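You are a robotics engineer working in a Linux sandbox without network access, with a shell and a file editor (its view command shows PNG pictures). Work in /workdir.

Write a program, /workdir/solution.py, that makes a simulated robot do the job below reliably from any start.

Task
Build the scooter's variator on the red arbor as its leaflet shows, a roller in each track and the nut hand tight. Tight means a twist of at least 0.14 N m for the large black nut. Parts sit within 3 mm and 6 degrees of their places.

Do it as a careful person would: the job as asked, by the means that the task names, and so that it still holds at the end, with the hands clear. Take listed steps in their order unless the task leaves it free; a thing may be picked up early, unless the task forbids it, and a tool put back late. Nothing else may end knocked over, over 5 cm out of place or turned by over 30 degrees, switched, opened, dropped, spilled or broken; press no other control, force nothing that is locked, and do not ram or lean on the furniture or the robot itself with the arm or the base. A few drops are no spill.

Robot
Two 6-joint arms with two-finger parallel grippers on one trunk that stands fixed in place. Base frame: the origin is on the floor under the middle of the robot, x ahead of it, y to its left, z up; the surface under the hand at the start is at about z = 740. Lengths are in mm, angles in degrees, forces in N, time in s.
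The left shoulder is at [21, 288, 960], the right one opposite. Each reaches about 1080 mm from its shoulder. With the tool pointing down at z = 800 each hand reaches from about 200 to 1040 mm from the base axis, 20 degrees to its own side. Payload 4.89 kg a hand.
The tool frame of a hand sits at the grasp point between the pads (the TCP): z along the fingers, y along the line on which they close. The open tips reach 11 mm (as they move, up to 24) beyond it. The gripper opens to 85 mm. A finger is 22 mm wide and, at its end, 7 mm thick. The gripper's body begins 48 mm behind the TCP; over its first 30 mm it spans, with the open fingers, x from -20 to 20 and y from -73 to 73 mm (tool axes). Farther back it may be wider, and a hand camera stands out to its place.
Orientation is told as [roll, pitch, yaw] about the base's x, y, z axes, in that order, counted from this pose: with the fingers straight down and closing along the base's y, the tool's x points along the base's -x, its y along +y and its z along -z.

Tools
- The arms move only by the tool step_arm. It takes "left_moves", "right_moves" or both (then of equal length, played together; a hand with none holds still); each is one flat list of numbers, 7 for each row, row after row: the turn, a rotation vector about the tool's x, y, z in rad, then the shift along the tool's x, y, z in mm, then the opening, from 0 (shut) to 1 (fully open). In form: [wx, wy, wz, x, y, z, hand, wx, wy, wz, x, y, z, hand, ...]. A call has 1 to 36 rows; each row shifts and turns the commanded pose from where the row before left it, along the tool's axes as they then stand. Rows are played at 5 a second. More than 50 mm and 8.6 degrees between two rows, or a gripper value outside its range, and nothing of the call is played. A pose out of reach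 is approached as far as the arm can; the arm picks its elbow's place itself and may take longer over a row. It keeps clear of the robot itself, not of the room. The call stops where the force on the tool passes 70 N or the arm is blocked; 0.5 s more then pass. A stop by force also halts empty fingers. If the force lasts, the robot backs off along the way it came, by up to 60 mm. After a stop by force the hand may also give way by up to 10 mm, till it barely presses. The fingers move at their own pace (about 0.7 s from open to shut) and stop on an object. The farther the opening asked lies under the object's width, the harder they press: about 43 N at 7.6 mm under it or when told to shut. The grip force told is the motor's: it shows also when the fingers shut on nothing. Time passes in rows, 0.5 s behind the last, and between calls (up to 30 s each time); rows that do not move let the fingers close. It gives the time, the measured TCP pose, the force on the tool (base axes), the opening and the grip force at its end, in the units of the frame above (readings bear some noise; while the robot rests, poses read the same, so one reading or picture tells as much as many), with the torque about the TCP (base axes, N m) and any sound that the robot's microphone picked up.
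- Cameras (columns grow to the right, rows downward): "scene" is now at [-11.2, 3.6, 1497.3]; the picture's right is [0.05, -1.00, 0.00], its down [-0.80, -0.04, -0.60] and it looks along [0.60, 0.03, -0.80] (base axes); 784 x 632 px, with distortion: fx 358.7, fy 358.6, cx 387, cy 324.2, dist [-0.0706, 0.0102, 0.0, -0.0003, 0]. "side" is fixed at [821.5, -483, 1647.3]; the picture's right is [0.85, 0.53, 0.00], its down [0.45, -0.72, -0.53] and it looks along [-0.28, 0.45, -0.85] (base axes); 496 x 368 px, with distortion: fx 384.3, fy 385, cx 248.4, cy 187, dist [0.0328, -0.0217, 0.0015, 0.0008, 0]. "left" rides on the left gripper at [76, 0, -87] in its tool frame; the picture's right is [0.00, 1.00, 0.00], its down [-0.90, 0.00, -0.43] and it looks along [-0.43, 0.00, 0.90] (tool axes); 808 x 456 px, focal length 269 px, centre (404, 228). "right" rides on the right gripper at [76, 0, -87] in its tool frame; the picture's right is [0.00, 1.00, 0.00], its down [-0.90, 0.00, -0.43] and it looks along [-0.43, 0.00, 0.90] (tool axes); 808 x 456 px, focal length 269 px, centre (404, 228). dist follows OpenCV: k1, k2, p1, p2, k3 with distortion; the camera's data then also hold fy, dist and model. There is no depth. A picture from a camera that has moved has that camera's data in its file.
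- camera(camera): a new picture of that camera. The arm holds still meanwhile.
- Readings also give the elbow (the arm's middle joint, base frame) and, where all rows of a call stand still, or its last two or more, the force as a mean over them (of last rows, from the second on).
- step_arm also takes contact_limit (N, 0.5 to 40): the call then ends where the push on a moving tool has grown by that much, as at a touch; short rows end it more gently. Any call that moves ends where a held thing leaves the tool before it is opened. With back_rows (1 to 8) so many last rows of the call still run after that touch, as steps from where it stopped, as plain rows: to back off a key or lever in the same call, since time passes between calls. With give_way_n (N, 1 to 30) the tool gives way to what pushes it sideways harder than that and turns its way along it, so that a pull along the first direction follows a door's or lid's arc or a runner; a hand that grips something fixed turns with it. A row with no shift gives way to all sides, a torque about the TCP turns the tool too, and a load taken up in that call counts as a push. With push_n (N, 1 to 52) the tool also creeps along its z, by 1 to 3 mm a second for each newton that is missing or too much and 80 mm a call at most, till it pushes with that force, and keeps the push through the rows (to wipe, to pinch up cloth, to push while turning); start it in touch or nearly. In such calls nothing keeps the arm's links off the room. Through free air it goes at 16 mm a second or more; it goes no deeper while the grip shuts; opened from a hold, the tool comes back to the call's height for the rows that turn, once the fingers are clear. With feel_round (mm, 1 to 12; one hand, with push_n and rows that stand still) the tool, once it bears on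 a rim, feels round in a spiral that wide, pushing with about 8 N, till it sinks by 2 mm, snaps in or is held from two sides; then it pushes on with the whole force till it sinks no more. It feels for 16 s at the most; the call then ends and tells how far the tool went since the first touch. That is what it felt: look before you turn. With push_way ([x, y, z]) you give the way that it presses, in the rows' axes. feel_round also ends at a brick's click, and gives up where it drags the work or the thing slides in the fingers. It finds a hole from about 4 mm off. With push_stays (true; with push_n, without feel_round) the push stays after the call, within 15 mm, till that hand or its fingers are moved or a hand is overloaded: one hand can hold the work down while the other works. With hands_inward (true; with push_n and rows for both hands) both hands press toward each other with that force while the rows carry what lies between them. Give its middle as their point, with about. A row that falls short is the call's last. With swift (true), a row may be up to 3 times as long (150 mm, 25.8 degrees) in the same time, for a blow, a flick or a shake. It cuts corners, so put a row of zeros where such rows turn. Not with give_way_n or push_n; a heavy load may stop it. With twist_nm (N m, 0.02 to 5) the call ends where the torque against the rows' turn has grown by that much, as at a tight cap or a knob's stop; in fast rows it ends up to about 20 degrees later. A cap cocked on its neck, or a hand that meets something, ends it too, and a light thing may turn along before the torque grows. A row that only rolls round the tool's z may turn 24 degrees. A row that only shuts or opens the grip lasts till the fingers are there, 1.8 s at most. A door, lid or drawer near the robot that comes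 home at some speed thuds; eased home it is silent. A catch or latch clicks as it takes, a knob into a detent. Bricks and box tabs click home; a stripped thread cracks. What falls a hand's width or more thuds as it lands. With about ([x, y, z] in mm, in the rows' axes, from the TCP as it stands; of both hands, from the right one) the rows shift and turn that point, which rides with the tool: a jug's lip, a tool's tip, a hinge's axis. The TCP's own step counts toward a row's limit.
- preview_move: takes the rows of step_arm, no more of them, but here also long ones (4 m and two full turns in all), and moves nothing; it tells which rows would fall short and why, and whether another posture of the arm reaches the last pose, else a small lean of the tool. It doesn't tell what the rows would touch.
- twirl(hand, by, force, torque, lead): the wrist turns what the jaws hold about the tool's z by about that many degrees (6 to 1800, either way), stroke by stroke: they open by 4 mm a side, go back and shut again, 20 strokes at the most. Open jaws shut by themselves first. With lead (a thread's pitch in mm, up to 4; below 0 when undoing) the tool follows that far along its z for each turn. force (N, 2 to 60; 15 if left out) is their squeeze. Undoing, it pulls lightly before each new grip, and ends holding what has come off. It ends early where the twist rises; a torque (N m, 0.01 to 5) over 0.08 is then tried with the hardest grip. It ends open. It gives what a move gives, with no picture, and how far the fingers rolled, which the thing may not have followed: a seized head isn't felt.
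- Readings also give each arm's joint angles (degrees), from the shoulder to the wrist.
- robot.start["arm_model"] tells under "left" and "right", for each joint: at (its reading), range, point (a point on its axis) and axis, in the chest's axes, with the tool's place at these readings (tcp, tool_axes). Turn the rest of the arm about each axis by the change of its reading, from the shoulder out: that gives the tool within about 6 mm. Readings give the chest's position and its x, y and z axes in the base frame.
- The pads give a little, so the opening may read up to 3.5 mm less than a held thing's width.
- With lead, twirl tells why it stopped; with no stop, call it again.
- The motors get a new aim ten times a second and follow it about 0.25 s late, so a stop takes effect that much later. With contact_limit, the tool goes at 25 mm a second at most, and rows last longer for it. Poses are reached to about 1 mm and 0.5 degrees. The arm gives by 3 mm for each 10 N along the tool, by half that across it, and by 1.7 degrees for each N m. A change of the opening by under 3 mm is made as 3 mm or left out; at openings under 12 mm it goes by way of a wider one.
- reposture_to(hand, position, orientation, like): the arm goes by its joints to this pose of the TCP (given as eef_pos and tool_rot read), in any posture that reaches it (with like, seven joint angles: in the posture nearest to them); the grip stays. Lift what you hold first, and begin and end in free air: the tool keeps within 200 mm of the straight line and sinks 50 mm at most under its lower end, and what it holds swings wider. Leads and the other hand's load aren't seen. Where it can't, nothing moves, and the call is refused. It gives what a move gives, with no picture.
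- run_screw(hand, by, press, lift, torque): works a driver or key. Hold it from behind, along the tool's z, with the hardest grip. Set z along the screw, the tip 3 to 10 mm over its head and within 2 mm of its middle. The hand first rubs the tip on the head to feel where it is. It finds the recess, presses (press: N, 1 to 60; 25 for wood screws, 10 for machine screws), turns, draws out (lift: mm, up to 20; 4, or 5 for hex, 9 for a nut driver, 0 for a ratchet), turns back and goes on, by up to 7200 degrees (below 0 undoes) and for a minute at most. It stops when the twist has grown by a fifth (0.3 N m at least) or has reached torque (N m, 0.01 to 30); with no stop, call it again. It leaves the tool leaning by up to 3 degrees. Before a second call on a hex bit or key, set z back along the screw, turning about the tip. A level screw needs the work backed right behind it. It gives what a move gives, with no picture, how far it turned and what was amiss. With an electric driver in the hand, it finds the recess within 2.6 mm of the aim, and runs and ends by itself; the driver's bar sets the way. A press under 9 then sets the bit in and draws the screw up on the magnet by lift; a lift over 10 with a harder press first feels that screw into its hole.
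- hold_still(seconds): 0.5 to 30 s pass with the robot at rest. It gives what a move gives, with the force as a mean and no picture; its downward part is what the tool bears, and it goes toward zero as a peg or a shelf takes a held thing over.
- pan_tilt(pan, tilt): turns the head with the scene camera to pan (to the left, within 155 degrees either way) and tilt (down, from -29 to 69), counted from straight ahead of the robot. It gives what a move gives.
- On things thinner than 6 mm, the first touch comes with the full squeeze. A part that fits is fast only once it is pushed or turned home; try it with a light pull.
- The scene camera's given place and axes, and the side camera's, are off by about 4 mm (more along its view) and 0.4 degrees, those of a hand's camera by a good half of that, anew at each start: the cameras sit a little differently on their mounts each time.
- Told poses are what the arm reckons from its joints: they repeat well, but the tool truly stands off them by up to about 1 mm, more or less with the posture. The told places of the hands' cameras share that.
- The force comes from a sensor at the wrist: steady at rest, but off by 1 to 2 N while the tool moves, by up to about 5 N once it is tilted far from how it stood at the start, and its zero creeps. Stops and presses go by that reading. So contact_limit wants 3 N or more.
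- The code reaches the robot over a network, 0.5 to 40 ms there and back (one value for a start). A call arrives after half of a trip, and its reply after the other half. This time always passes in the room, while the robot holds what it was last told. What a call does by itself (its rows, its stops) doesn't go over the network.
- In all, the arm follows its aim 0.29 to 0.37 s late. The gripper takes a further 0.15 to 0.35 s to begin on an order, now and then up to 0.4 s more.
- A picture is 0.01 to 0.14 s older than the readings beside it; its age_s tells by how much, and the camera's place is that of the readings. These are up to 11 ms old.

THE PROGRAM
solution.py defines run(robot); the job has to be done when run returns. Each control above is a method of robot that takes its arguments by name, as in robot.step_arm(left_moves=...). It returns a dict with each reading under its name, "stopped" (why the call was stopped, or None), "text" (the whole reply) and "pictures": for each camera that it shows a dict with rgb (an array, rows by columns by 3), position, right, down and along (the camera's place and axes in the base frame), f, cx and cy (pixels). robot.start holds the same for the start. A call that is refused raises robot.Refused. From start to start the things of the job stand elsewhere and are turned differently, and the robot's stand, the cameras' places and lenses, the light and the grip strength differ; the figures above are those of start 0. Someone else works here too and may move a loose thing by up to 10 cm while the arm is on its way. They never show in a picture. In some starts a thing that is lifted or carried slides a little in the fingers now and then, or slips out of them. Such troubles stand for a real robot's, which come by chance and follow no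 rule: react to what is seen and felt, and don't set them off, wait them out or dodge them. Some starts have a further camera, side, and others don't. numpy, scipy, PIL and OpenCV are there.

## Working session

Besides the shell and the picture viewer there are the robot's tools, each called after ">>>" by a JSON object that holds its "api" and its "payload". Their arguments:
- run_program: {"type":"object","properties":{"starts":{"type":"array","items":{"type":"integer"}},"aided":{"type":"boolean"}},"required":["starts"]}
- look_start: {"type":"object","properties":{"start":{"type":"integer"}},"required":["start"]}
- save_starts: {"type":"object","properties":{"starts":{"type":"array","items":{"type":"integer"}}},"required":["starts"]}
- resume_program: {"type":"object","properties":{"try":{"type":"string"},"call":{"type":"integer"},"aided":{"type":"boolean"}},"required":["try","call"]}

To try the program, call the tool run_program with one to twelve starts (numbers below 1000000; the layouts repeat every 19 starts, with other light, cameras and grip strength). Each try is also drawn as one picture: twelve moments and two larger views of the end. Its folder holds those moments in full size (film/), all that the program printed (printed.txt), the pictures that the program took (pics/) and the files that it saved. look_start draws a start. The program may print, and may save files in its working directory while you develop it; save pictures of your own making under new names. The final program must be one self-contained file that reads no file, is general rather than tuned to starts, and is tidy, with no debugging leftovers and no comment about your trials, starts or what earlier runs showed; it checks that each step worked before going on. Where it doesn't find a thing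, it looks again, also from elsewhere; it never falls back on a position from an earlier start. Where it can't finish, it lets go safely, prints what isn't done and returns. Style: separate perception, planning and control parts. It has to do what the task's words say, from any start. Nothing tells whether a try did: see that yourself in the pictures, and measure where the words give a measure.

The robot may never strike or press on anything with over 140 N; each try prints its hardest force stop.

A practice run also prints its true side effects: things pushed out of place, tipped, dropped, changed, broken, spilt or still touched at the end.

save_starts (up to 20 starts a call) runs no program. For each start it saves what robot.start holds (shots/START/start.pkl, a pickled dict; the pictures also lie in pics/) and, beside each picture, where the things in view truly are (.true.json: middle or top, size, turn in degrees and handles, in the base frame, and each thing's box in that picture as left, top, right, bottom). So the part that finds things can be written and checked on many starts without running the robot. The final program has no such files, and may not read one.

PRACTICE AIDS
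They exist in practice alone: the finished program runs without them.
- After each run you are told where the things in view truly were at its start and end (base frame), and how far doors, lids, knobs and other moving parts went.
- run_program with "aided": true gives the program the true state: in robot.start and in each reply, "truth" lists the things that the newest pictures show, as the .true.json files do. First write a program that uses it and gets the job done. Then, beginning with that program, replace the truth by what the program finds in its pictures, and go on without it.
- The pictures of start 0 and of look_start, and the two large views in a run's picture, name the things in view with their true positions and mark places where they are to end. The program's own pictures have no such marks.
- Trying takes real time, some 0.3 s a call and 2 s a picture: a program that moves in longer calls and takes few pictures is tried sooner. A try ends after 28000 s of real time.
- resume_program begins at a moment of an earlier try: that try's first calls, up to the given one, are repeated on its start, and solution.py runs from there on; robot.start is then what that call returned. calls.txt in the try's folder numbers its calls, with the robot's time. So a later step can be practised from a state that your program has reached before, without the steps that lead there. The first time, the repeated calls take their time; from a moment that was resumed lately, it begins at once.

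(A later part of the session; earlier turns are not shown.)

```bash
cd /workdir && cat src/g_job.py
```

```text
# =============================================================================
# Control: the job
# =============================================================================

SURVEY_HEIGHT = TABLE + 300
SURVEY_ROWS = {"left": (150, 380), "right": (-100, -320)}
ARBOR_ROOM, WORK_RADIUS = 125, 560


class Job:
    """Finds the parts and puts them on the arbor, checking each step."""

    def __init__(self, robot):
        self.hands = {side: Hand(robot, side) for side in SIDES}
        self.hand = self.hands["right"]
        self.survey = self.stack = self.board = None
        self.clutter = np.zeros(MAP_SIZE, np.float32)
        self.foreign = np.zeros(MAP_SIZE, bool)  # where bulky things stand that are not of this job
        self.surveys = 0
        self.loose = []            # the parts that lie about
        self.dead_ends = []        # spots that have proved to be no part
        self.mistaken = []         # the last places at which a large part was not found on a close look
        self.blocked = []          # grasps that met something or did not hold
        self.last_place = None     # where a missing part was last
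        self.unchecked = False     # whether the stack may have changed since it was last looked at
        self.tight = False

    # ---- what is known

    @property
    def things(self):
        return [*self.stack.things, self.board, *self.loose]

    def terrain(self, without=None):
        return Terrain([thing for thing in self.things if thing and thing is not without], self.clutter)

    @property
    def arms(self):
        return [hand.arm for hand in self.hands.values()]

    def missing(self, shapes=LEAFLET):
        return [shape for shape in shapes
                if sum(thing.shape is shape for thing in self.loose + self.stack.things) < LEAFLET[shape].count]

    # ---- getting about

    def travel(self, goal, opening=None):
        """Takes the working hand to a pose; its fingers narrow before it sets out, or widen once it has risen."""
        hand, terrain = self.hand, self.terrain()
        if opening and opening < hand.opening - 3:
            hand.narrow(opening)
        way = route(hand.arm, terrain, hand.aim, goal, opening or hand.width, hand.hold)
        if opening and opening > hand.opening and hand.aim[2] < way[0][2] - 1:
            hand.follow([way.pop(0)], careful=terrain.calls_for_care(hand.aim))
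        hand.opening = opening or hand.opening
        for careful, poses in groupby(way, terrain.calls_for_care):
            hand.follow(list(poses), careful=careful)

    def park(self):
        hand = self.hand
        rest = make_pose([430, 520 * hand.arm.outward, TABLE + 360])
        if apart(hand.aim, rest) > 5:
            if self.stack:
                self.travel(rest)
            else:
                hand.move(at_height(hand.aim, max(hand.aim[2], SURVEY_HEIGHT)))
                hand.move(rest, 42)

    def use(self, side):
        """Makes a hand the working one, with the other out of its way."""
        if side != self.hand.side:
            self.park()
            self.hand = self.hands[side]
        return self.hand

    def look_round(self, point, count=2):
        """Close pictures of a point from several sides, by the working hand unless the other sees it better."""
        terrain, views = self.terrain(), []
        plans = {side: viewpoints(hand.arm, terrain, point, hand.aim, count) for side, hand in self.hands.items()}
        hand = self.use(min(SIDES, key=lambda side: plans[side][1] + 0.6 * (side != self.hand.side)))
        for pose in plans[hand.side][0]:
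            self.travel(pose, opening=85)
            views.append(hand.look())
        return views

    # ---- finding things

    def survey_table(self):
        """Pictures of the whole table from high above, each time from somewhat other places."""
        dx, dy, yaw = [(0, 0, 0), (-70, 60, 20), (-35, -70, -20), (-100, 0, 0)][self.surveys % 4]
        views = []
        for side in sorted(SIDES, key=lambda s: s != self.hand.side):
            hand, own = self.use(side), []
            for k, y in enumerate(SURVEY_ROWS[side][::-1]):
                for x in (480, 660, 840)[::1 - 2 * k]:
                    pose = make_pose([x + dx, y + dy, SURVEY_HEIGHT], yaw)
                    if self.stack and not own:
                        self.travel(pose, opening=85)
                    hand.opening = 85
                    hand.move(pose, 42)
                    own.append(hand.look())
            if not self.stack:
                hand.mount = mount_from_pads(own[:3])
                for view in own:
                    view.remount(hand.mount)
            views.append((hand, own))
        self.survey = Survey([view for _, own in views for view in own])
        self.surveys += 1
        for hand, own in views:
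            hand.wood_hue = float(np.median([view.wood_hue for view in own]))

    def find_fixtures(self):
        """Finds the arbor and the roller board, and measures the arbor and the camera of each hand."""
        for _ in range(4):
            self.survey_table()
            arbor = self.survey.arbor()
            self.board = self.survey.board()
            if arbor and self.board:
                break
        else:
            raise GiveUp("the arbor or the roller board was not found")
        self.stack = Stack({side: arbor for side in SIDES})
        self.last_place = arbor.place
        self.add_large_parts()
        for side in sorted(SIDES, key=lambda s: s != self.hand.side):
            hand, views = self.use(side), []
            for yaw in (-110, 0, 110):
                self.travel(hand.arm.unwound([make_pose(arbor.point(0, 0, ARBOR.height + 26), yaw)])[0], opening=85)
                views.append(hand.look())
            rough = located(ARBOR, views, arbor.place, TABLE, 8)
            hand.mount, self.stack.arbors[side] = mount_and_arbor(views, hand.mount, rough)
        if apart(*(arbor.place for arbor in self.stack.arbors.values())) > 3:
            raise GiveUp("the two hands do not agree on where the arbor is")

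    def credible(self, thing):
        """Whether a fit of a large part is good enough for the place where it lies."""
        doubtful = self.foreign[cells(thing.place)] or any(apart(thing.place, place) < 8 for place in self.mistaken)
        return thing.support > (0.55 if doubtful else 0.25) and apart(thing.place, self.stack.arbor.place) < WORK_RADIUS

    def add_large_parts(self):
        fits = self.survey.large_parts(self.missing(LARGE), self.things)
        for shape in self.missing(LARGE):
            if self.surveys > 1:
                fits.append(self.survey.fallen_part(shape, self.things, self.last_place))
            found = best_of([t for t in fits if t.shape is shape and self.credible(t)], 0)
            self.loose += [found] if found else []
        self.clutter = self.survey.clutter(self.things)
        if not self.foreign.any() and not self.missing(LARGE):
            self.foreign = depth_within(self.clutter < TABLE + 60) < 25

    def examine(self, place, shapes, without=None):
        """Looks closely at a place for one of the shapes."""
        terrain = self.terrain(without)
        levels = terrain.levels(place, 9)
        views = self.look_round(np.array([place[0], place[1], max(levels) + 8]))
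        covers = [thing for thing in self.things
                  if thing is not without and thing.shape is not BOARD and apart(thing.place, place) < 130]
        if not views:
            return None
        wanted = shapes if without else self.missing(shapes)
        return (recognised(shapes, views, place, levels, covers, former=without)
                or recognised([s for s in wanted if s in RINGS], views, place, terrain.levels(place, 30), covers, 34)
                or propped(wanted, views, place, levels, covers))

    def add_small_parts(self, patience=8):
        """Looks at the survey's spots, the most promising first, till no small part is missing."""
        pegs = [self.board.point(*peg) for peg in PEGS]
        spots = [s for s in self.survey.small_spots(self.things) if apart(s.place, self.stack.arbor.place) < WORK_RADIUS]
        if self.missing(RINGS):
            spots = [spot for spot in spots if all(apart(spot.place, peg) > 20 for peg in pegs)]
            spots += [Spot(peg[:2], np.array(HUES[WASHER]), 4.0) for peg in pegs]
        while patience and (wanted := self.missing(HUES)):
            spot = max((s for s in spots if any(s.hue_gap(shape) < 0.7 for shape in wanted)),
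                       key=lambda s: self.promise(s, wanted), default=None)
            if spot is None:
                break
            spots.remove(spot)
            self.dead_ends.append(spot.place)
            on_peg = any(apart(spot.place, peg) < 1 for peg in pegs)
            thing = self.examine(spot.place, RINGS if on_peg else [s for s in HUES if spot.hue_gap(s) < 0.7])
            if thing and thing.shape in wanted and all(apart(thing.place, t.place) > 10 for t in self.loose):
                self.dead_ends.pop()
                self.loose.append(thing)
                spots = [s for s in spots if apart(s.place, thing.place) > 14]
            else:
                patience -= 1
        if not self.missing(HUES):
            self.dead_ends += [s.place for s in spots if not self.failures_at(s.place)]
        self.clutter = self.survey.clutter(self.things)

    def promise(self, spot, wanted):
        return (spot.merit - 2.5 * min(spot.hue_gap(shape) for shape in wanted)
                - apart(spot.place, self.last_place) / 500 - apart(spot.place, self.hand.aim) / 1000
                - 1.5 * self.failures_at(spot.place))

    def failures_at(self, place):
        return sum(apart(place, other) < 12 for other in self.dead_ends)

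    def search(self):
        self.survey_table()
        self.add_large_parts()
        self.add_small_parts()

    def take_stock(self):
        """Finds all the parts before any is covered by the stack."""
        if self.surveys == 1:
            self.add_small_parts(patience=4)
            if self.missing():
                self.search()

    def inspected(self, thing):
        """Measures a loose part anew."""
        found = self.examine(thing.place, [thing.shape], without=thing)
        self.loose.remove(thing)
        if found is None or self.stack.has(found):
            if thing.shape in LARGE:
                self.mistaken = [*self.mistaken[-1:], thing.place]
            else:
                self.last_place = thing.place
            raise Setback(f"the {thing.shape.name} is not where it was")
        self.loose.append(found.plain())
        return self.loose[-1]

    # ---- taking and putting down

    def untried(self, grasps):
        """The grasps unlike any that has failed, those of the working hand being preferred."""
        def fresh(g):
            return all(apart(g.pose, b.pose) > 6 or np.abs(wrap(g.pose[3:] - b.pose[3:])).max() > 16
                       or abs(g.width - b.width) > 2 for b in self.blocked)
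        return sorted(filter(fresh, grasps), key=lambda g: g.cost + 0.7 * (g.side != self.hand.side))

    def take_hold(self, grasp):
        """Closes the fingers; if they meet the corners of a faceted part, it takes that by its flats instead."""
        hand, step = self.hand, LEAFLET[grasp.thing.shape]
        held = hand.pinch(grasp.width, step.squeeze, grasp.press)
        if held and abs(grasp.thing.seen_from(hand.pose).axes[2, 2]) > 0.98:
            first, angle = hand.aim, off_flats(hand.width, step.flats)
            poses = np.array([rolled(grasp.pose, by) for by in (-angle, angle)])
            costs = hand.arm.strain(poses) + self.terrain(grasp.thing).crowding(hand.arm, poses, grasp.opening, grasp.width)
            for cost, by in sorted(zip(costs, (-angle, angle))):
                if hand.width > step.flats + 0.7 and np.isfinite(cost):
                    hand.set_fingers(grasp.opening)
                    hand.move(rolled(first, by))
                    held = hand.pinch(grasp.width, step.squeeze, 0)
        return held

    def pick(self, grasp):
        hand, thing = self.use(grasp.side), grasp.thing
        self.travel(shifted(grasp.pose, 42 * UP), opening=grasp.opening)
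        covers = [t for t in self.things if t is not thing and t.shape is not BOARD and apart(t.place, thing.place) < 130]
        now = refined(thing, [hand.look()], [0.7, 0.7, 0.1, 0.1, 0.1, 1], covers=covers, reaches=(2, 1.5))
        if now.support < 0.3:
            self.blocked.append(grasp)
            raise Setback(f"the {thing.shape.name} is not to be seen under the hand")
        goal = shifted(grasp.pose, now.place - thing.place)
        hand.line_up(at_height(goal, hand.aim[2]))
        if hand.feel_down(goal[2]) > 2.5 or not self.take_hold(grasp):
            hand.set_fingers(grasp.opening)
            hand.rise(40)
            self.blocked.append(grasp)
            raise Setback(f"the fingers did not get hold of the {thing.shape.name}")
        view = hand.first_view = hand.look()
        twist = 0 if thing.shape is PLATE else view.pose[3] - goal[3]
        hand.hold = in_fingers(replace(now, axes=thing.axes), view, twist).seen_from(view.pose)
        self.loose.remove(thing)
        self.last_place = thing.place
        hand.rise(thing.shape.height if thing.foot > TABLE + 30 else 20)

    def check_hold(self):
        """Looks at the carried part; tells how far it has slid and swung in the fingers."""
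        hand = self.hand
        view, before = hand.look(), hand.hold
        hand.hold = still_in_fingers(hand.held, view, hand.first_view).seen_from(view.pose)
        return float(np.linalg.norm(hand.hold.place - before.place)), slant(hand.hold.axes[:, 2] @ before.axes)

    def put_down(self, flip=0.0):
        """Sets the held part on a free place of the table."""
        hand, held = self.hand, self.hand.held
        places = free_places(self.survey, self.things, self.clutter, hand.aim, held.shape.radius)
        level, as_it_comes = (flipped(thing, hand.pose[3], flip) for thing in (held.settled(), held))
        for attitude in (as_it_comes.settled(), level, as_it_comes):
            goal = table_pose(hand.arm, self.terrain(), places, hand.hold, attitude, hand.held_width)
            if goal is not None:
                break
        else:
            raise GiveUp(f"there is no room to put the {held.shape.name} down")
        self.last_place = goal
        self.travel(shifted(goal, 22 * UP))
        hand.feel_down(goal[2] - 4, step=2.0, limit=3.5)
        if held.shape is FACE and 45 < hand.held.lean < 90:
            self.loose.append(replace(hand.held, place=hand.pose[:3]).on_table())
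            hand.let_go(6.5)
            for pose in laying_down(hand.aim):
                hand.move(pose, 6)
        else:
            self.loose.append(hand.held)
            hand.let_go(6.5 if held.shape is FACE else 14)
        hand.rise(35)
        return self.loose[-1]

    def move_aside(self, thing):
        """Brings a part, just measured, to a free place and, if it can, upright."""
        plan = turning_grasps if thing.shape is FACE else moving_grasps
        grasps = self.untried(plan(thing, self.arms, self.terrain(thing)))
        if not grasps:
            self.blocked.clear()
            raise Setback(f"there is no way to take the {thing.shape.name}")
        self.pick(grasps[0])
        return self.put_down(grasps[0].flip)

    def slide(self, ring, push, to):
        """Pushes a ring along with one finger, whose tip rides on the top, and measures it anew."""
        side, start, by = push
        hand = self.use(side)
        self.travel(shifted(start, 15 * UP), opening=STRADDLE)
        hand.set_fingers(STRADDLE)
        hand.line_up(shifted(start, 6 * UP))
        hand.feel_down(start[2] - 6, step=1.5, limit=3)
        pressed = shifted(hand.aim, -UP)
        hand.follow([pressed, *straight(pressed, shifted(pressed, by), 7)], touch=15)
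        hand.move(shifted(hand.aim, -3 * unit(by)))
        hand.rise(25)
        self.loose.remove(ring)
        self.loose.append(replace(ring, place=np.array([*to[:2], ring.place[2]])))
        return self.inspected(self.loose[-1])

    def feel_for_edge(self, side, over, outward):
        """From a pose about over an edge, finds the one at which the open fingers only just go down past it."""
        hand, on_top, past = self.use(side), -16.0, 16.0
        self.travel(shifted(over, 15 * UP), opening=STRADDLE)
        hand.set_fingers(STRADDLE)
        while past - on_top > 0.6:
            middle = (on_top + past) / 2
            hand.line_up(shifted(over, middle * outward + 2 * UP))
            on_top, past = (middle, past) if hand.feel_down(over[2] - 8, step=1.5, limit=3) > 2.5 else (on_top, middle)
            hand.move(at_height(hand.aim, over[2] + 2))
        if max(past, -on_top) == 16:
            self.search()
            raise Setback("an edge is not where it seemed to be")
        return shifted(over, (past + 0.6) * outward - 6 * UP)

    def take_over_edge(self, ring):
        """Pushes a thin ring half way over an edge of what it lies on, and picks it up by its overhanging sides."""
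        def needed(plan):
            if plan is None:
                raise Setback(f"there is no way to push the {ring.shape.name} to an edge")
            return plan

        on_board = ring.foot > TABLE + 5
        edges = carried(BOARD_EDGES, self.board.axes, self.board.point(0, 0, 0)) if on_board else self.survey.table_edges()
        top = Top(enclosed(edges) if on_board else self.survey.table, edges, self.terrain(ring))
        edge, outward = needed(top.best_edge(ring, self.arms))
        for _ in range(12):
            if apart(ring.place, edge - RUN_UP * outward) > 7:
                ring = self.slide(ring, *needed(top.push_toward(ring, self.arms, edge - RUN_UP * outward)))
        side, over = needed(top.stroke(self.arms, edge + 12 * outward, np.zeros(3), bearing(outward)))
        pose = self.feel_for_edge(side, over, outward)
        to = pose[:3] - 14.3 * outward
        ring = self.slide(ring, needed(top.push(ring, [self.hand.arm], to, bearing(outward))), to)
        aside = np.cross(outward, UP) * (np.cross(outward, UP) @ (ring.place - to))
        self.pick(Grasp(ring, side, shifted(pose, aside), LEAFLET[ring.shape].flats, STRADDLE, 0))

    def small_parts_near(self, place, within, without=None):
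        near = [t for t in self.loose if t.shape not in LARGE and t is not without and apart(t.place, place) < within]
        return sorted(near, key=lambda t: apart(t.place, place))

    def clear_arbor(self):
        """Takes away the small parts that the pulley face would cover or put out of reach."""
        while near := [t for t in self.small_parts_near(self.stack.arbor.place, ARBOR_ROOM)
                       if t.shape in (SLIDE, SLEEVE, NUT) or apart(t.place, self.stack.arbor.place) < 90]:
            self.move_aside(self.inspected(near[-1]))

    def take(self, shape):
        """Picks up a part so that it can go on the arbor, first making room or setting it upright."""
        for _ in range(3):
            if any(thing.shape is shape for thing in self.loose):
                break
            self.search()
        else:
            raise GiveUp(f"no {shape.name} was found")
        thing = min((t for t in self.loose if t.shape is shape), key=lambda t: apart(t.place, self.stack.arbor.place))
        for _ in range(6):
            thing = self.inspected(thing)
            on_top = self.small_parts_near(thing.place, shape.radius) if shape in LARGE else []
            grasps = self.untried(mounting_grasps(thing, self.arms, self.terrain(thing)))
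            grasp = next((g for g in grasps if seat_pose(self.hands[g.side].arm, thing.seen_from(g.pose),
                                                         self.stack.free_seats(shape, g.side))), None)
            if on_top:
                self.move_aside(self.inspected(on_top[0]))
            elif shape is SHIM and thing.lean < 8 and thing.foot < TABLE + 14:
                return self.take_over_edge(thing)
            elif grasp and (grasp.cost < 6 or shape not in TUMBLING):
                return self.pick(grasp)
            elif shape in (CUP, PLATE) or shape is FACE and thing.lean < 130:
                self.blocked.clear()
                raise Setback(f"there is no way to take the {shape.name}")
            else:
                thing = self.move_aside(thing)
        raise Setback(f"the {shape.name} could not be set ready")

    # ---- building

    def over_seat(self):
        """The held part's seat, the pose at which it is let go, and the one from which it is lowered."""
        hand = self.hand
        shape, tip = hand.hold.shape, self.stack.arbors[hand.side].point(0, 0, ARBOR.height)
        found = seat_pose(hand.arm, hand.hold, self.stack.free_seats(shape, hand.side))
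        if found is None:
            raise Setback(f"the {shape.name} cannot be brought to its seat as it is held")
        goal, seat = found
        above = 24 if shape in (ROLLER, SLIDE) else tip[2] + 8 - seat.foot
        return seat, at_height(goal, max(goal[2] + LEAFLET[shape].drop, tip[2] - 46)), shifted(goal, above * UP)

    def lower_in(self, seat, goal):
        """Feels the held part down to its depth, trying round about wherever it catches."""
        hand, step = self.hand, LEAFLET[seat.shape]
        centre, least, nudges = goal, np.inf, []
        pace = 2.0 if seat.shape in (ROLLER, SLIDE, PLATE, NUT) else 3.5
        go_aside = hand.line_up if seat.shape in (ROLLER, SLIDE) else hand.move
        while (short := hand.feel_down(goal[2], pace)) > step.enough:
            if short < least - 4:
                centre, least, nudges = hand.aim, short, list(step.nudges)
            if not nudges:
                raise Setback(f"the {seat.shape.name} does not go in")
            x, y, yaw = nudges.pop(0)
            hand.move(at_height(hand.aim, centre[2] + 4))
            go_aside(shifted(centre, turn("z", seat.yaw) @ [x, y, 4]) + [0, 0, 0, yaw, 0, 0])

    def screw_nut_on(self):
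        for _ in range(4):
            if TWIST_REACHED in self.hand.twirl(900, force=20, torque=HAND_TIGHT, lead=THREAD_PITCH):
                self.tight = True
                return

    def screw_nut_off(self, nut):
        """Takes a nut that sits badly off the thread again."""
        hand = self.hand
        grasps = mounting_grasps(replace(nut, axes=turn("z", nut.yaw)), [hand.arm], self.terrain(nut))
        if not grasps:
            raise GiveUp("the nut sits badly and is out of reach")
        self.tight, self.unchecked = False, True
        self.travel(shifted(grasps[0].pose, 30 * UP), opening=grasps[0].opening)
        hand.feel_down(grasps[0].pose[2])
        self.loose.remove(nut)
        if any(CAME_OFF in hand.twirl(-900, force=20, torque=1.0, lead=-THREAD_PITCH) for _ in range(4)):
            hand.pinch(LEAFLET[NUT].width, LEAFLET[NUT].squeeze, 0)
            hand.hold = grasps[0].thing.seen_from(grasps[0].pose)
        hand.rise(30)

    def put_in(self):
        """Brings the held part to its seat and lets it go there."""
        hand = self.hand
        shape, self.unchecked = hand.hold.shape, True
        self.last_place = self.stack.arbor.place
        self.travel(self.over_seat()[2])
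        slid, swung = self.check_hold()
        if slid > 4 or swung > 6:
            raise Setback(f"the {shape.name} has slid in the fingers")
        seat, goal, above = self.over_seat()
        hand.line_up(above)
        try:
            self.lower_in(seat, goal)
            if shape is NUT:
                self.screw_nut_on()
            else:
                hand.let_go(5.5 if shape is ROLLER else 8 if shape is SLIDE else 11)
        finally:
            hand.move(at_height(hand.aim, above[2] + 5), 12)

    def note_fall(self, shape):
        """Notes where a part fell; if a large one may hang on the post, it looks for that from a safe height."""
        self.last_place = self.hand.pose
        if shape in self.missing(LARGE) and apart(self.last_place, self.stack.arbor.place) < 90:
            views = self.look_round(self.stack.arbor.point(0, 0, ARBOR.height + shape.height - 20), 3)
            if caught := caught_on_post(self.stack, shape, views):
                self.loose.append(caught)
                self.unchecked = False

    def check_stack(self, shape):
        """Looks which seats of a kind of part are taken; if a part is amiss, it looks again from all sides."""
        middle = self.stack.arbor.point(0, 0, LEAFLET[shape].foot + 10)
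        elsewhere = [t for t in self.loose if t.shape is not shape or t.foot < TABLE + 45]
        for count in (2, 4):
            views = self.look_round(middle, count)
            astray = read_stack(self.stack, shape, views, self.hand.side)
            self.loose = list(elsewhere)
            if sum(t.shape is shape for t in self.things) == LEAFLET[shape].count and not astray:
                break
        else:
            stray = best_of([t for t in (*astray, stray_on_stack(self.stack, shape, views, self.hand.side)) if t], 0)
            if stray and self.missing([shape]):
                self.loose.append(stray)
        self.unchecked = False

    def do_step(self, shape):
        """Puts all parts of one kind on the arbor; after a setback it looks again and goes on from there."""
        setbacks, fallen = 0, False
        while True:
            try:
                if self.hand.hold:
                    self.put_down()
                if fallen:
                    self.note_fall(shape)
                    fallen = False
                if self.unchecked:
                    self.check_stack(shape)
                if len(self.stack.parts[shape]) == LEAFLET[shape].count:
                    return
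                if shape is PLATE and setbacks:
                    self.unchecked = True
                    self.do_step(ROLLER)
                if shape is FACE:
                    self.take_stock()
                    self.clear_arbor()
                if shape is NUT and (on_thread := self.small_parts_near(self.stack.arbor.place, 5)):
                    self.screw_nut_off(on_thread[0])
                else:
                    self.take(shape)
                    self.put_in()
            except Setback as why:
                setbacks, fallen = setbacks + 1, fallen or isinstance(why, Fall)
                if setbacks > 7 + LEAFLET[shape].count:
                    raise GiveUp(str(why)) from why

    def build(self):
        self.park()
        self.hand = self.hands["left"]
        self.find_fixtures()
        for shape in LEAFLET:
            self.do_step(shape)

    def finish(self):
        """Puts down what is still held, and takes the hands away."""
        for action in (lambda: self.hand.hold and self.put_down(), self.park):
            try:
                action()
            except (Setback, GiveUp) as why:
                print("While clearing up:", why)

    def undone(self):
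        left = [shape.name for shape, step in LEAFLET.items()
                if not self.stack or len(self.stack.parts[shape]) < step.count]
        return left + ([] if self.tight else ["tightening the nut"])


def run(robot):
    job = Job(robot)
    try:
        job.build()
    except (GiveUp, Setback, robot.Refused) as why:
        print("Stopped:", why)
    job.finish()
    print("Not done: " + ", ".join(job.undone()) if job.undone() else "The variator is built and its nut is hand tight.")
```

```bash
cd /workdir && cat src/f_hand.py; cat src/a_head.py
```

```text
# =============================================================================
# Control: one hand
# =============================================================================

TOUCHED, SLIPPED = "as much as was asked", "left the tool"
TWIST_REACHED, CAME_OFF = "torque asked for", "come off"
BUMP = 20.0  # the force at which a careful move ends


class Setback(Exception):
    """Something did not go as planned; a fresh look and another try may mend it."""


class Fall(Setback):
    """A part has fallen out of the fingers."""


class GiveUp(Exception):
    """The job cannot be finished."""


class Hand:
    """Moves one hand, keeps track of its commanded pose and of what it holds."""

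    def __init__(self, robot, side):
        self.robot, self.side, self.reply = robot, side, robot.start
        self.arm = Arm(robot.start, side)
        self.aim = np.zeros(6)
        self.aim = self.pose
        self.opening = self.width
        self.mount, self.wood_hue = np.zeros(6), 0.0
        self.hold, self.held_width, self.first_view = None, 0.0, None

    @property
    def width(self):
        return self.reply[self.side + "_grip_width"]

    @property
    def pose(self):
        roll, pitch, yaw = self.reply[self.side + "_tool_rot"]
        return make_pose(self.reply[self.side + "_eef_pos"], self.aim[3] + wrap(yaw - self.aim[3]), pitch, roll)

    @property
    def held(self):
        return self.hold.carried_to(self.pose)

    @property
    def grips(self):
        """Whether the fingers press on something as wide as what they are to hold."""
        return self.reply[self.side + "_grip_force"] > 4 and abs(self.width - self.held_width) < 3.5

    def play(self, way, **options):
        """Sends the poses of a way as rows; gives the reason if the call was stopped."""
        rows = []
        for a, b in zip([self.aim, *way], way):
            axes = tool_axes(a)
            rows += [*Rotation.from_matrix(axes.T @ tool_axes(b)).as_rotvec(), *((b - a)[:3] @ axes),
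                     min(self.opening / 85, 1.0)]
        self.reply = self.robot.step_arm(**{self.side + "_moves": [float(v) for v in rows]}, **options)
        stop = self.reply["stopped"] or ""
        self.aim = way[-1]
        if TOUCHED in stop and apart(self.aim, self.pose) < 3:
            self.aim = at_height(self.aim, self.pose[2])
        elif stop:
            self.aim = self.arm.unwound([self.pose])[0]
        return stop

    def settle_aim(self):
        """Takes over where the tool has come to be, as far as that is beyond its usual play."""
        miss, play = self.pose - self.aim, np.array([0.9, 0.9, 0.9, 0.45, 0.45, 0.45])
        self.aim = self.aim + miss - np.clip(miss, -play, play)

    def follow(self, way, touch=0.0, careful=False):
        """Goes along a way in free air, or up to a touch of a given force; makes sure of its load."""
        trail, options = [self.aim], {"contact_limit": touch or BUMP} if touch or careful else {}
        for first in range(0, len(way), 36):
            trail += way[first:first + 36]
            stop = self.play(way[first:first + 36], **options)
            strayed = np.abs(self.pose - self.aim).max() > 8
            if not touch:
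                self.settle_aim()
            if SLIPPED in stop or (self.hold and not self.grips):
                self.play([self.aim] * 3)
                if self.hold and self.grips:
                    raise Setback("a part has slid in the fingers")
                self.hold = None
                raise Fall("a part has slipped out of the fingers")
            if touch and TOUCHED in stop:
                return
            if stop or strayed:
                self.arm.unreached.append(way[-1])
                self.back_off(trail)
                raise Setback(f"the {self.side} arm did not get there")

    def back_off(self, trail):
        """Feels its way a few rows back."""
        reached = int(np.argmin(np.linalg.norm(np.array(trail) - self.aim, axis=1)))
        back = [self.aim, *trail[max(reached - 5, 0):max(reached, 1)][::-1]]
        self.play([pose for a, b in zip(back, back[1:]) for pose in straight(a, b, 20)][:36], contact_limit=BUMP)
        self.aim = self.arm.unwound([self.pose])[0]

    def move(self, goal, step=30):
        self.follow(straight(self.aim, goal, step))

    def rise(self, by):
        self.move(shifted(self.aim, by * UP), 15)

    def line_up(self, goal):
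        """Moves to a pose and takes out what the finger tips then stand off to the side."""
        self.move(goal)
        for _ in range(2):
            miss = (self.pose[:3] - goal[:3] + 22 * (tool_axes(self.pose) - tool_axes(goal))[:, 2]) * [1, 1, 0]
            if np.abs(miss).max() < 0.55:
                return
            self.aim = shifted(goal, miss)
            self.move(goal)

    def feel_down(self, z, step=3.0, limit=4.5):
        """Sinks to a height or till it touches, making sure of an early touch; tells by how much it fell short."""
        for push, left in ((limit, 0.0), (limit + 2.5, 6.0)):
            if self.aim[2] > z + left:
                self.follow(straight(self.aim, at_height(self.aim, z), step), touch=push)
        return self.pose[2] - z

    def set_fingers(self, opening):
        self.opening = max(opening, 0.0)
        self.play([self.aim] * 3)

    def narrow(self, opening):
        """Narrows the empty fingers, rising by as much as their tips come down."""
        self.opening = opening
        self.follow([shifted(self.aim, max(tip_reach(opening) - tip_reach(self.width), 0) * UP)] * 2)

    def pinch(self, width, squeeze, press):
        """Closes the fingers on a thing of a known width, aiming deeper by press; tells whether they hold it."""
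        self.held_width = width
        if press:
            self.play([shifted(self.aim, -press * UP)])
        self.set_fingers(width - squeeze)
        held = self.grips
        self.held_width = self.width
        return held

    def let_go(self, slack):
        self.hold = None
        self.set_fingers(self.held_width + slack)

    def look(self):
        self.play([self.aim])
        picture = self.robot.camera(camera=self.side)["pictures"][self.side]
        return View(picture, self.pose, self.width, self.mount, self.wood_hue)

    def twirl(self, by, **options):
        """Turns what lies between the fingers; gives the reason if it stopped early."""
        self.hold = None
        self.reply = self.robot.twirl(hand=self.side, by=by, **options)
        self.aim, self.opening = self.arm.unwound([self.pose])[0], self.width
        return self.reply["stopped"] or ""
"""Builds the scooter's variator on the red arbor, in the order of its leaflet.

The file has four parts: geometry, perception, planning and control.
Lengths are in mm, angles in degrees and forces in N.  A pose of a hand is the
vector [x, y, z, yaw, pitch, roll]; its yaw is not wrapped, since the wrist
cannot turn all the way round.
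"""
from dataclasses import dataclass, field, replace
from functools import cached_property, lru_cache
from itertools import groupby, product

import cv2
import numpy as np
from scipy import ndimage
from scipy.spatial.transform import Rotation

# =============================================================================
# Geometry
# =============================================================================

UP = np.array([0.0, 0.0, 1.0])
TOOL_DOWN = np.diag([-1.0, 1.0, -1.0])
SIDES = ("left", "right")
TABLE = 740.0

CELL, MAP_CORNER, MAP_SIZE = 2.0, np.array([200.0, -760.0]), (480, 760)
MAP = MAP_CORNER + CELL * np.stack(np.indices(MAP_SIZE), axis=-1)


def turn(axes, *angles):
    """Rotation matrix for turns about the named axes (capitals: moving axes)."""
    return Rotation.from_euler(axes, angles if len(angles) > 1 else angles[0], degrees=True).as_matrix()


def unit(v):
    return v / np.maximum(np.linalg.norm(v, axis=-1, keepdims=True), 1e-9)


def heading(angle):
    a = np.radians(angle)
    return np.stack([np.cos(a), np.sin(a), np.zeros_like(a)], axis=-1)


def bearing(v):
    return np.degrees(np.arctan2(v[..., 1], v[..., 0]))


def slant(v):
    """The angle of a unit vector against the upright."""
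    return float(np.degrees(np.arccos(np.clip(v[2], -1, 1))))


def wrap(angle, period=360.0):
    return (angle + period / 2) % period - period / 2


def apart(a, b):
    """Distance of two places, seen from above."""
    return float(np.hypot(a[0] - b[0], a[1] - b[1]))


def cells(points):
    """The map's rows and columns under these points."""
    index = np.clip(np.round((points[..., :2] - MAP_CORNER) / CELL).astype(int), 0, np.array(MAP_SIZE) - 1)
    return index[..., 0], index[..., 1]


def hull_of(region):
    """The corners of the smallest convex figure round a region of the map."""
    return cv2.convexHull(MAP[region].astype(np.float32))[:, 0]


def enclosed(corners):
    """The region of the map within a convex figure."""
    spots = np.column_stack(cells(corners)[::-1]).astype(np.int32)
    return cv2.fillConvexPoly(np.zeros(MAP_SIZE, np.uint8), spots, 1).astype(bool)


def depth_within(region):
    """For each cell of a region of the map, how far it lies from the region's border."""
    return CELL * cv2.distanceTransform(region.astype(np.uint8), cv2.DIST_L2, 5)


def widened(heights, by):
    size = 2 * int(round(by / CELL)) + 1
    return cv2.dilate(heights, cv2.getStructuringElement(cv2.MORPH_ELLIPSE if by < 12 else cv2.MORPH_RECT, (size, size)))


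def make_pose(place, yaw=0.0, pitch=0.0, roll=0.0):
    return np.array([*place, yaw, pitch, roll], float)


def tool_axes(pose):
    return Rotation.from_euler("ZYX", pose[..., 3:], degrees=True).as_matrix() @ TOOL_DOWN


def shifted(pose, by):
    return make_pose(pose[:3] + by, *pose[3:])


def at_height(pose, z):
    return make_pose([pose[0], pose[1], z], *pose[3:])


def rolled(pose, by):
    """A pose turned round the line of its fingers."""
    axes = turn("ZYX", *pose[3:]) @ turn("z", by)
    return make_pose(pose[:3], *(pose[3:] + wrap(Rotation.from_matrix(axes).as_euler("ZYX", degrees=True) - pose[3:])))


def tip_reach(width):
    """How far the finger tips reach beyond the TCP at an opening."""
    return float(np.interp(width, [0, 13, 21, 30, 38.5, 48, 59, 72, 85],
                           [23.6, 24.1, 24.1, 23.5, 22.5, 21.1, 18.9, 15.4, 10.8]))
```

```bash
cd /workdir && (python3 t50.py 0 > tmp/b0.txt & python3 t50.py 1 > tmp/b1.txt; wait); sort tmp/b0.txt tmp/b1.txt | cut -c1-220
```

```text
036_start129_217 28 piece(658,123)A(30,39) MISSED
036_start129_40 27 piece(670,95)A(42,11) MISSED
036_start130_40 35 
036_start131_40 30 
036_start132_40 27 
036_start133_40 29 
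036_start134_40 27 
036_start135_40 35 
036_start136_40 27 
036_start137_40 31 
041_start138_40 22 
041_start139_40 30 
041_start140_40 21 
041_start141_201 31 
041_start141_40 25 sleeve(692,-281)B(81,-133) m3.4 h[ 0.49 -0.17] behind 1; nut(822,-151)B(223,-16) MISSED
041_start142_40 20 
041_start143_40 34 nut(474,-225)B(-203,-2) m2.6 h[ 0.13 -0.01] behind 1
041_start143_78 43 
041_start144_203 28 piece(621,-67)A(-48,-42) MISSED
041_start144_40 22 piece(635,-27)A(-30,-4) MISSED
041_start145_40 27 
041_start146_40 31 
041_start147_40 25 
042_start150_265 33 
042_start151_270 33 
042_start152_272 30 
042_start153_267 24 
042_start154_270 27 
044_start148_339 24 sleeve(708,-196)B(26,-68) m3.2 h[-0.02  0.01] behind 1; piece(523,44)B(-150,177) m3.2 h[ 0.37 -0.13] behind 1; piece(662,-173)B(-18,-43) m3.0 h[ 0.28 -0.1 ] behind 1; piece(932,-178)B(251,-57) m3.4 h[
044_start149_269 29 piece(612,18)A(8,47) m1.8 h[-0.01  0.32] behind 6
044_start149_440 37 piece(635,-3)A(31,25) MISSED; nut(677,-298)B(26,-34) m2.4 h[ 0.17 -0.04] behind 1
044_start155_265 25 
044_start156_257 33 sleeve(508,-216)B(-122,40) m2.0 h[ 0.02 -0.01] behind 2; piece(538,-207)B(-91,47) MISSED
044_start156_419 27 piece(538,-207)B(-91,46) MISSED
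044_start157_259 33 piece(600,-23)A(-33,-15) MISSED
044_start157_422 34 piece(579,-45)A(-52,-38) MISSED
044_start158_267 32 sleeve(633,64)A(53,29) MISSED
044_start158_430 36 sleeve(633,64)A(53,29) MISSED
044_start159_266 23 
044_start160_274 30 
044_start161_262 24 weight(571,-262)B(-44,-39) MISSED
044_start161_425 31 weight(581,-152)B(-44,70) MISSED; weight(575,-221)B(-43,1) MISSED
044_start162_266 22 
```

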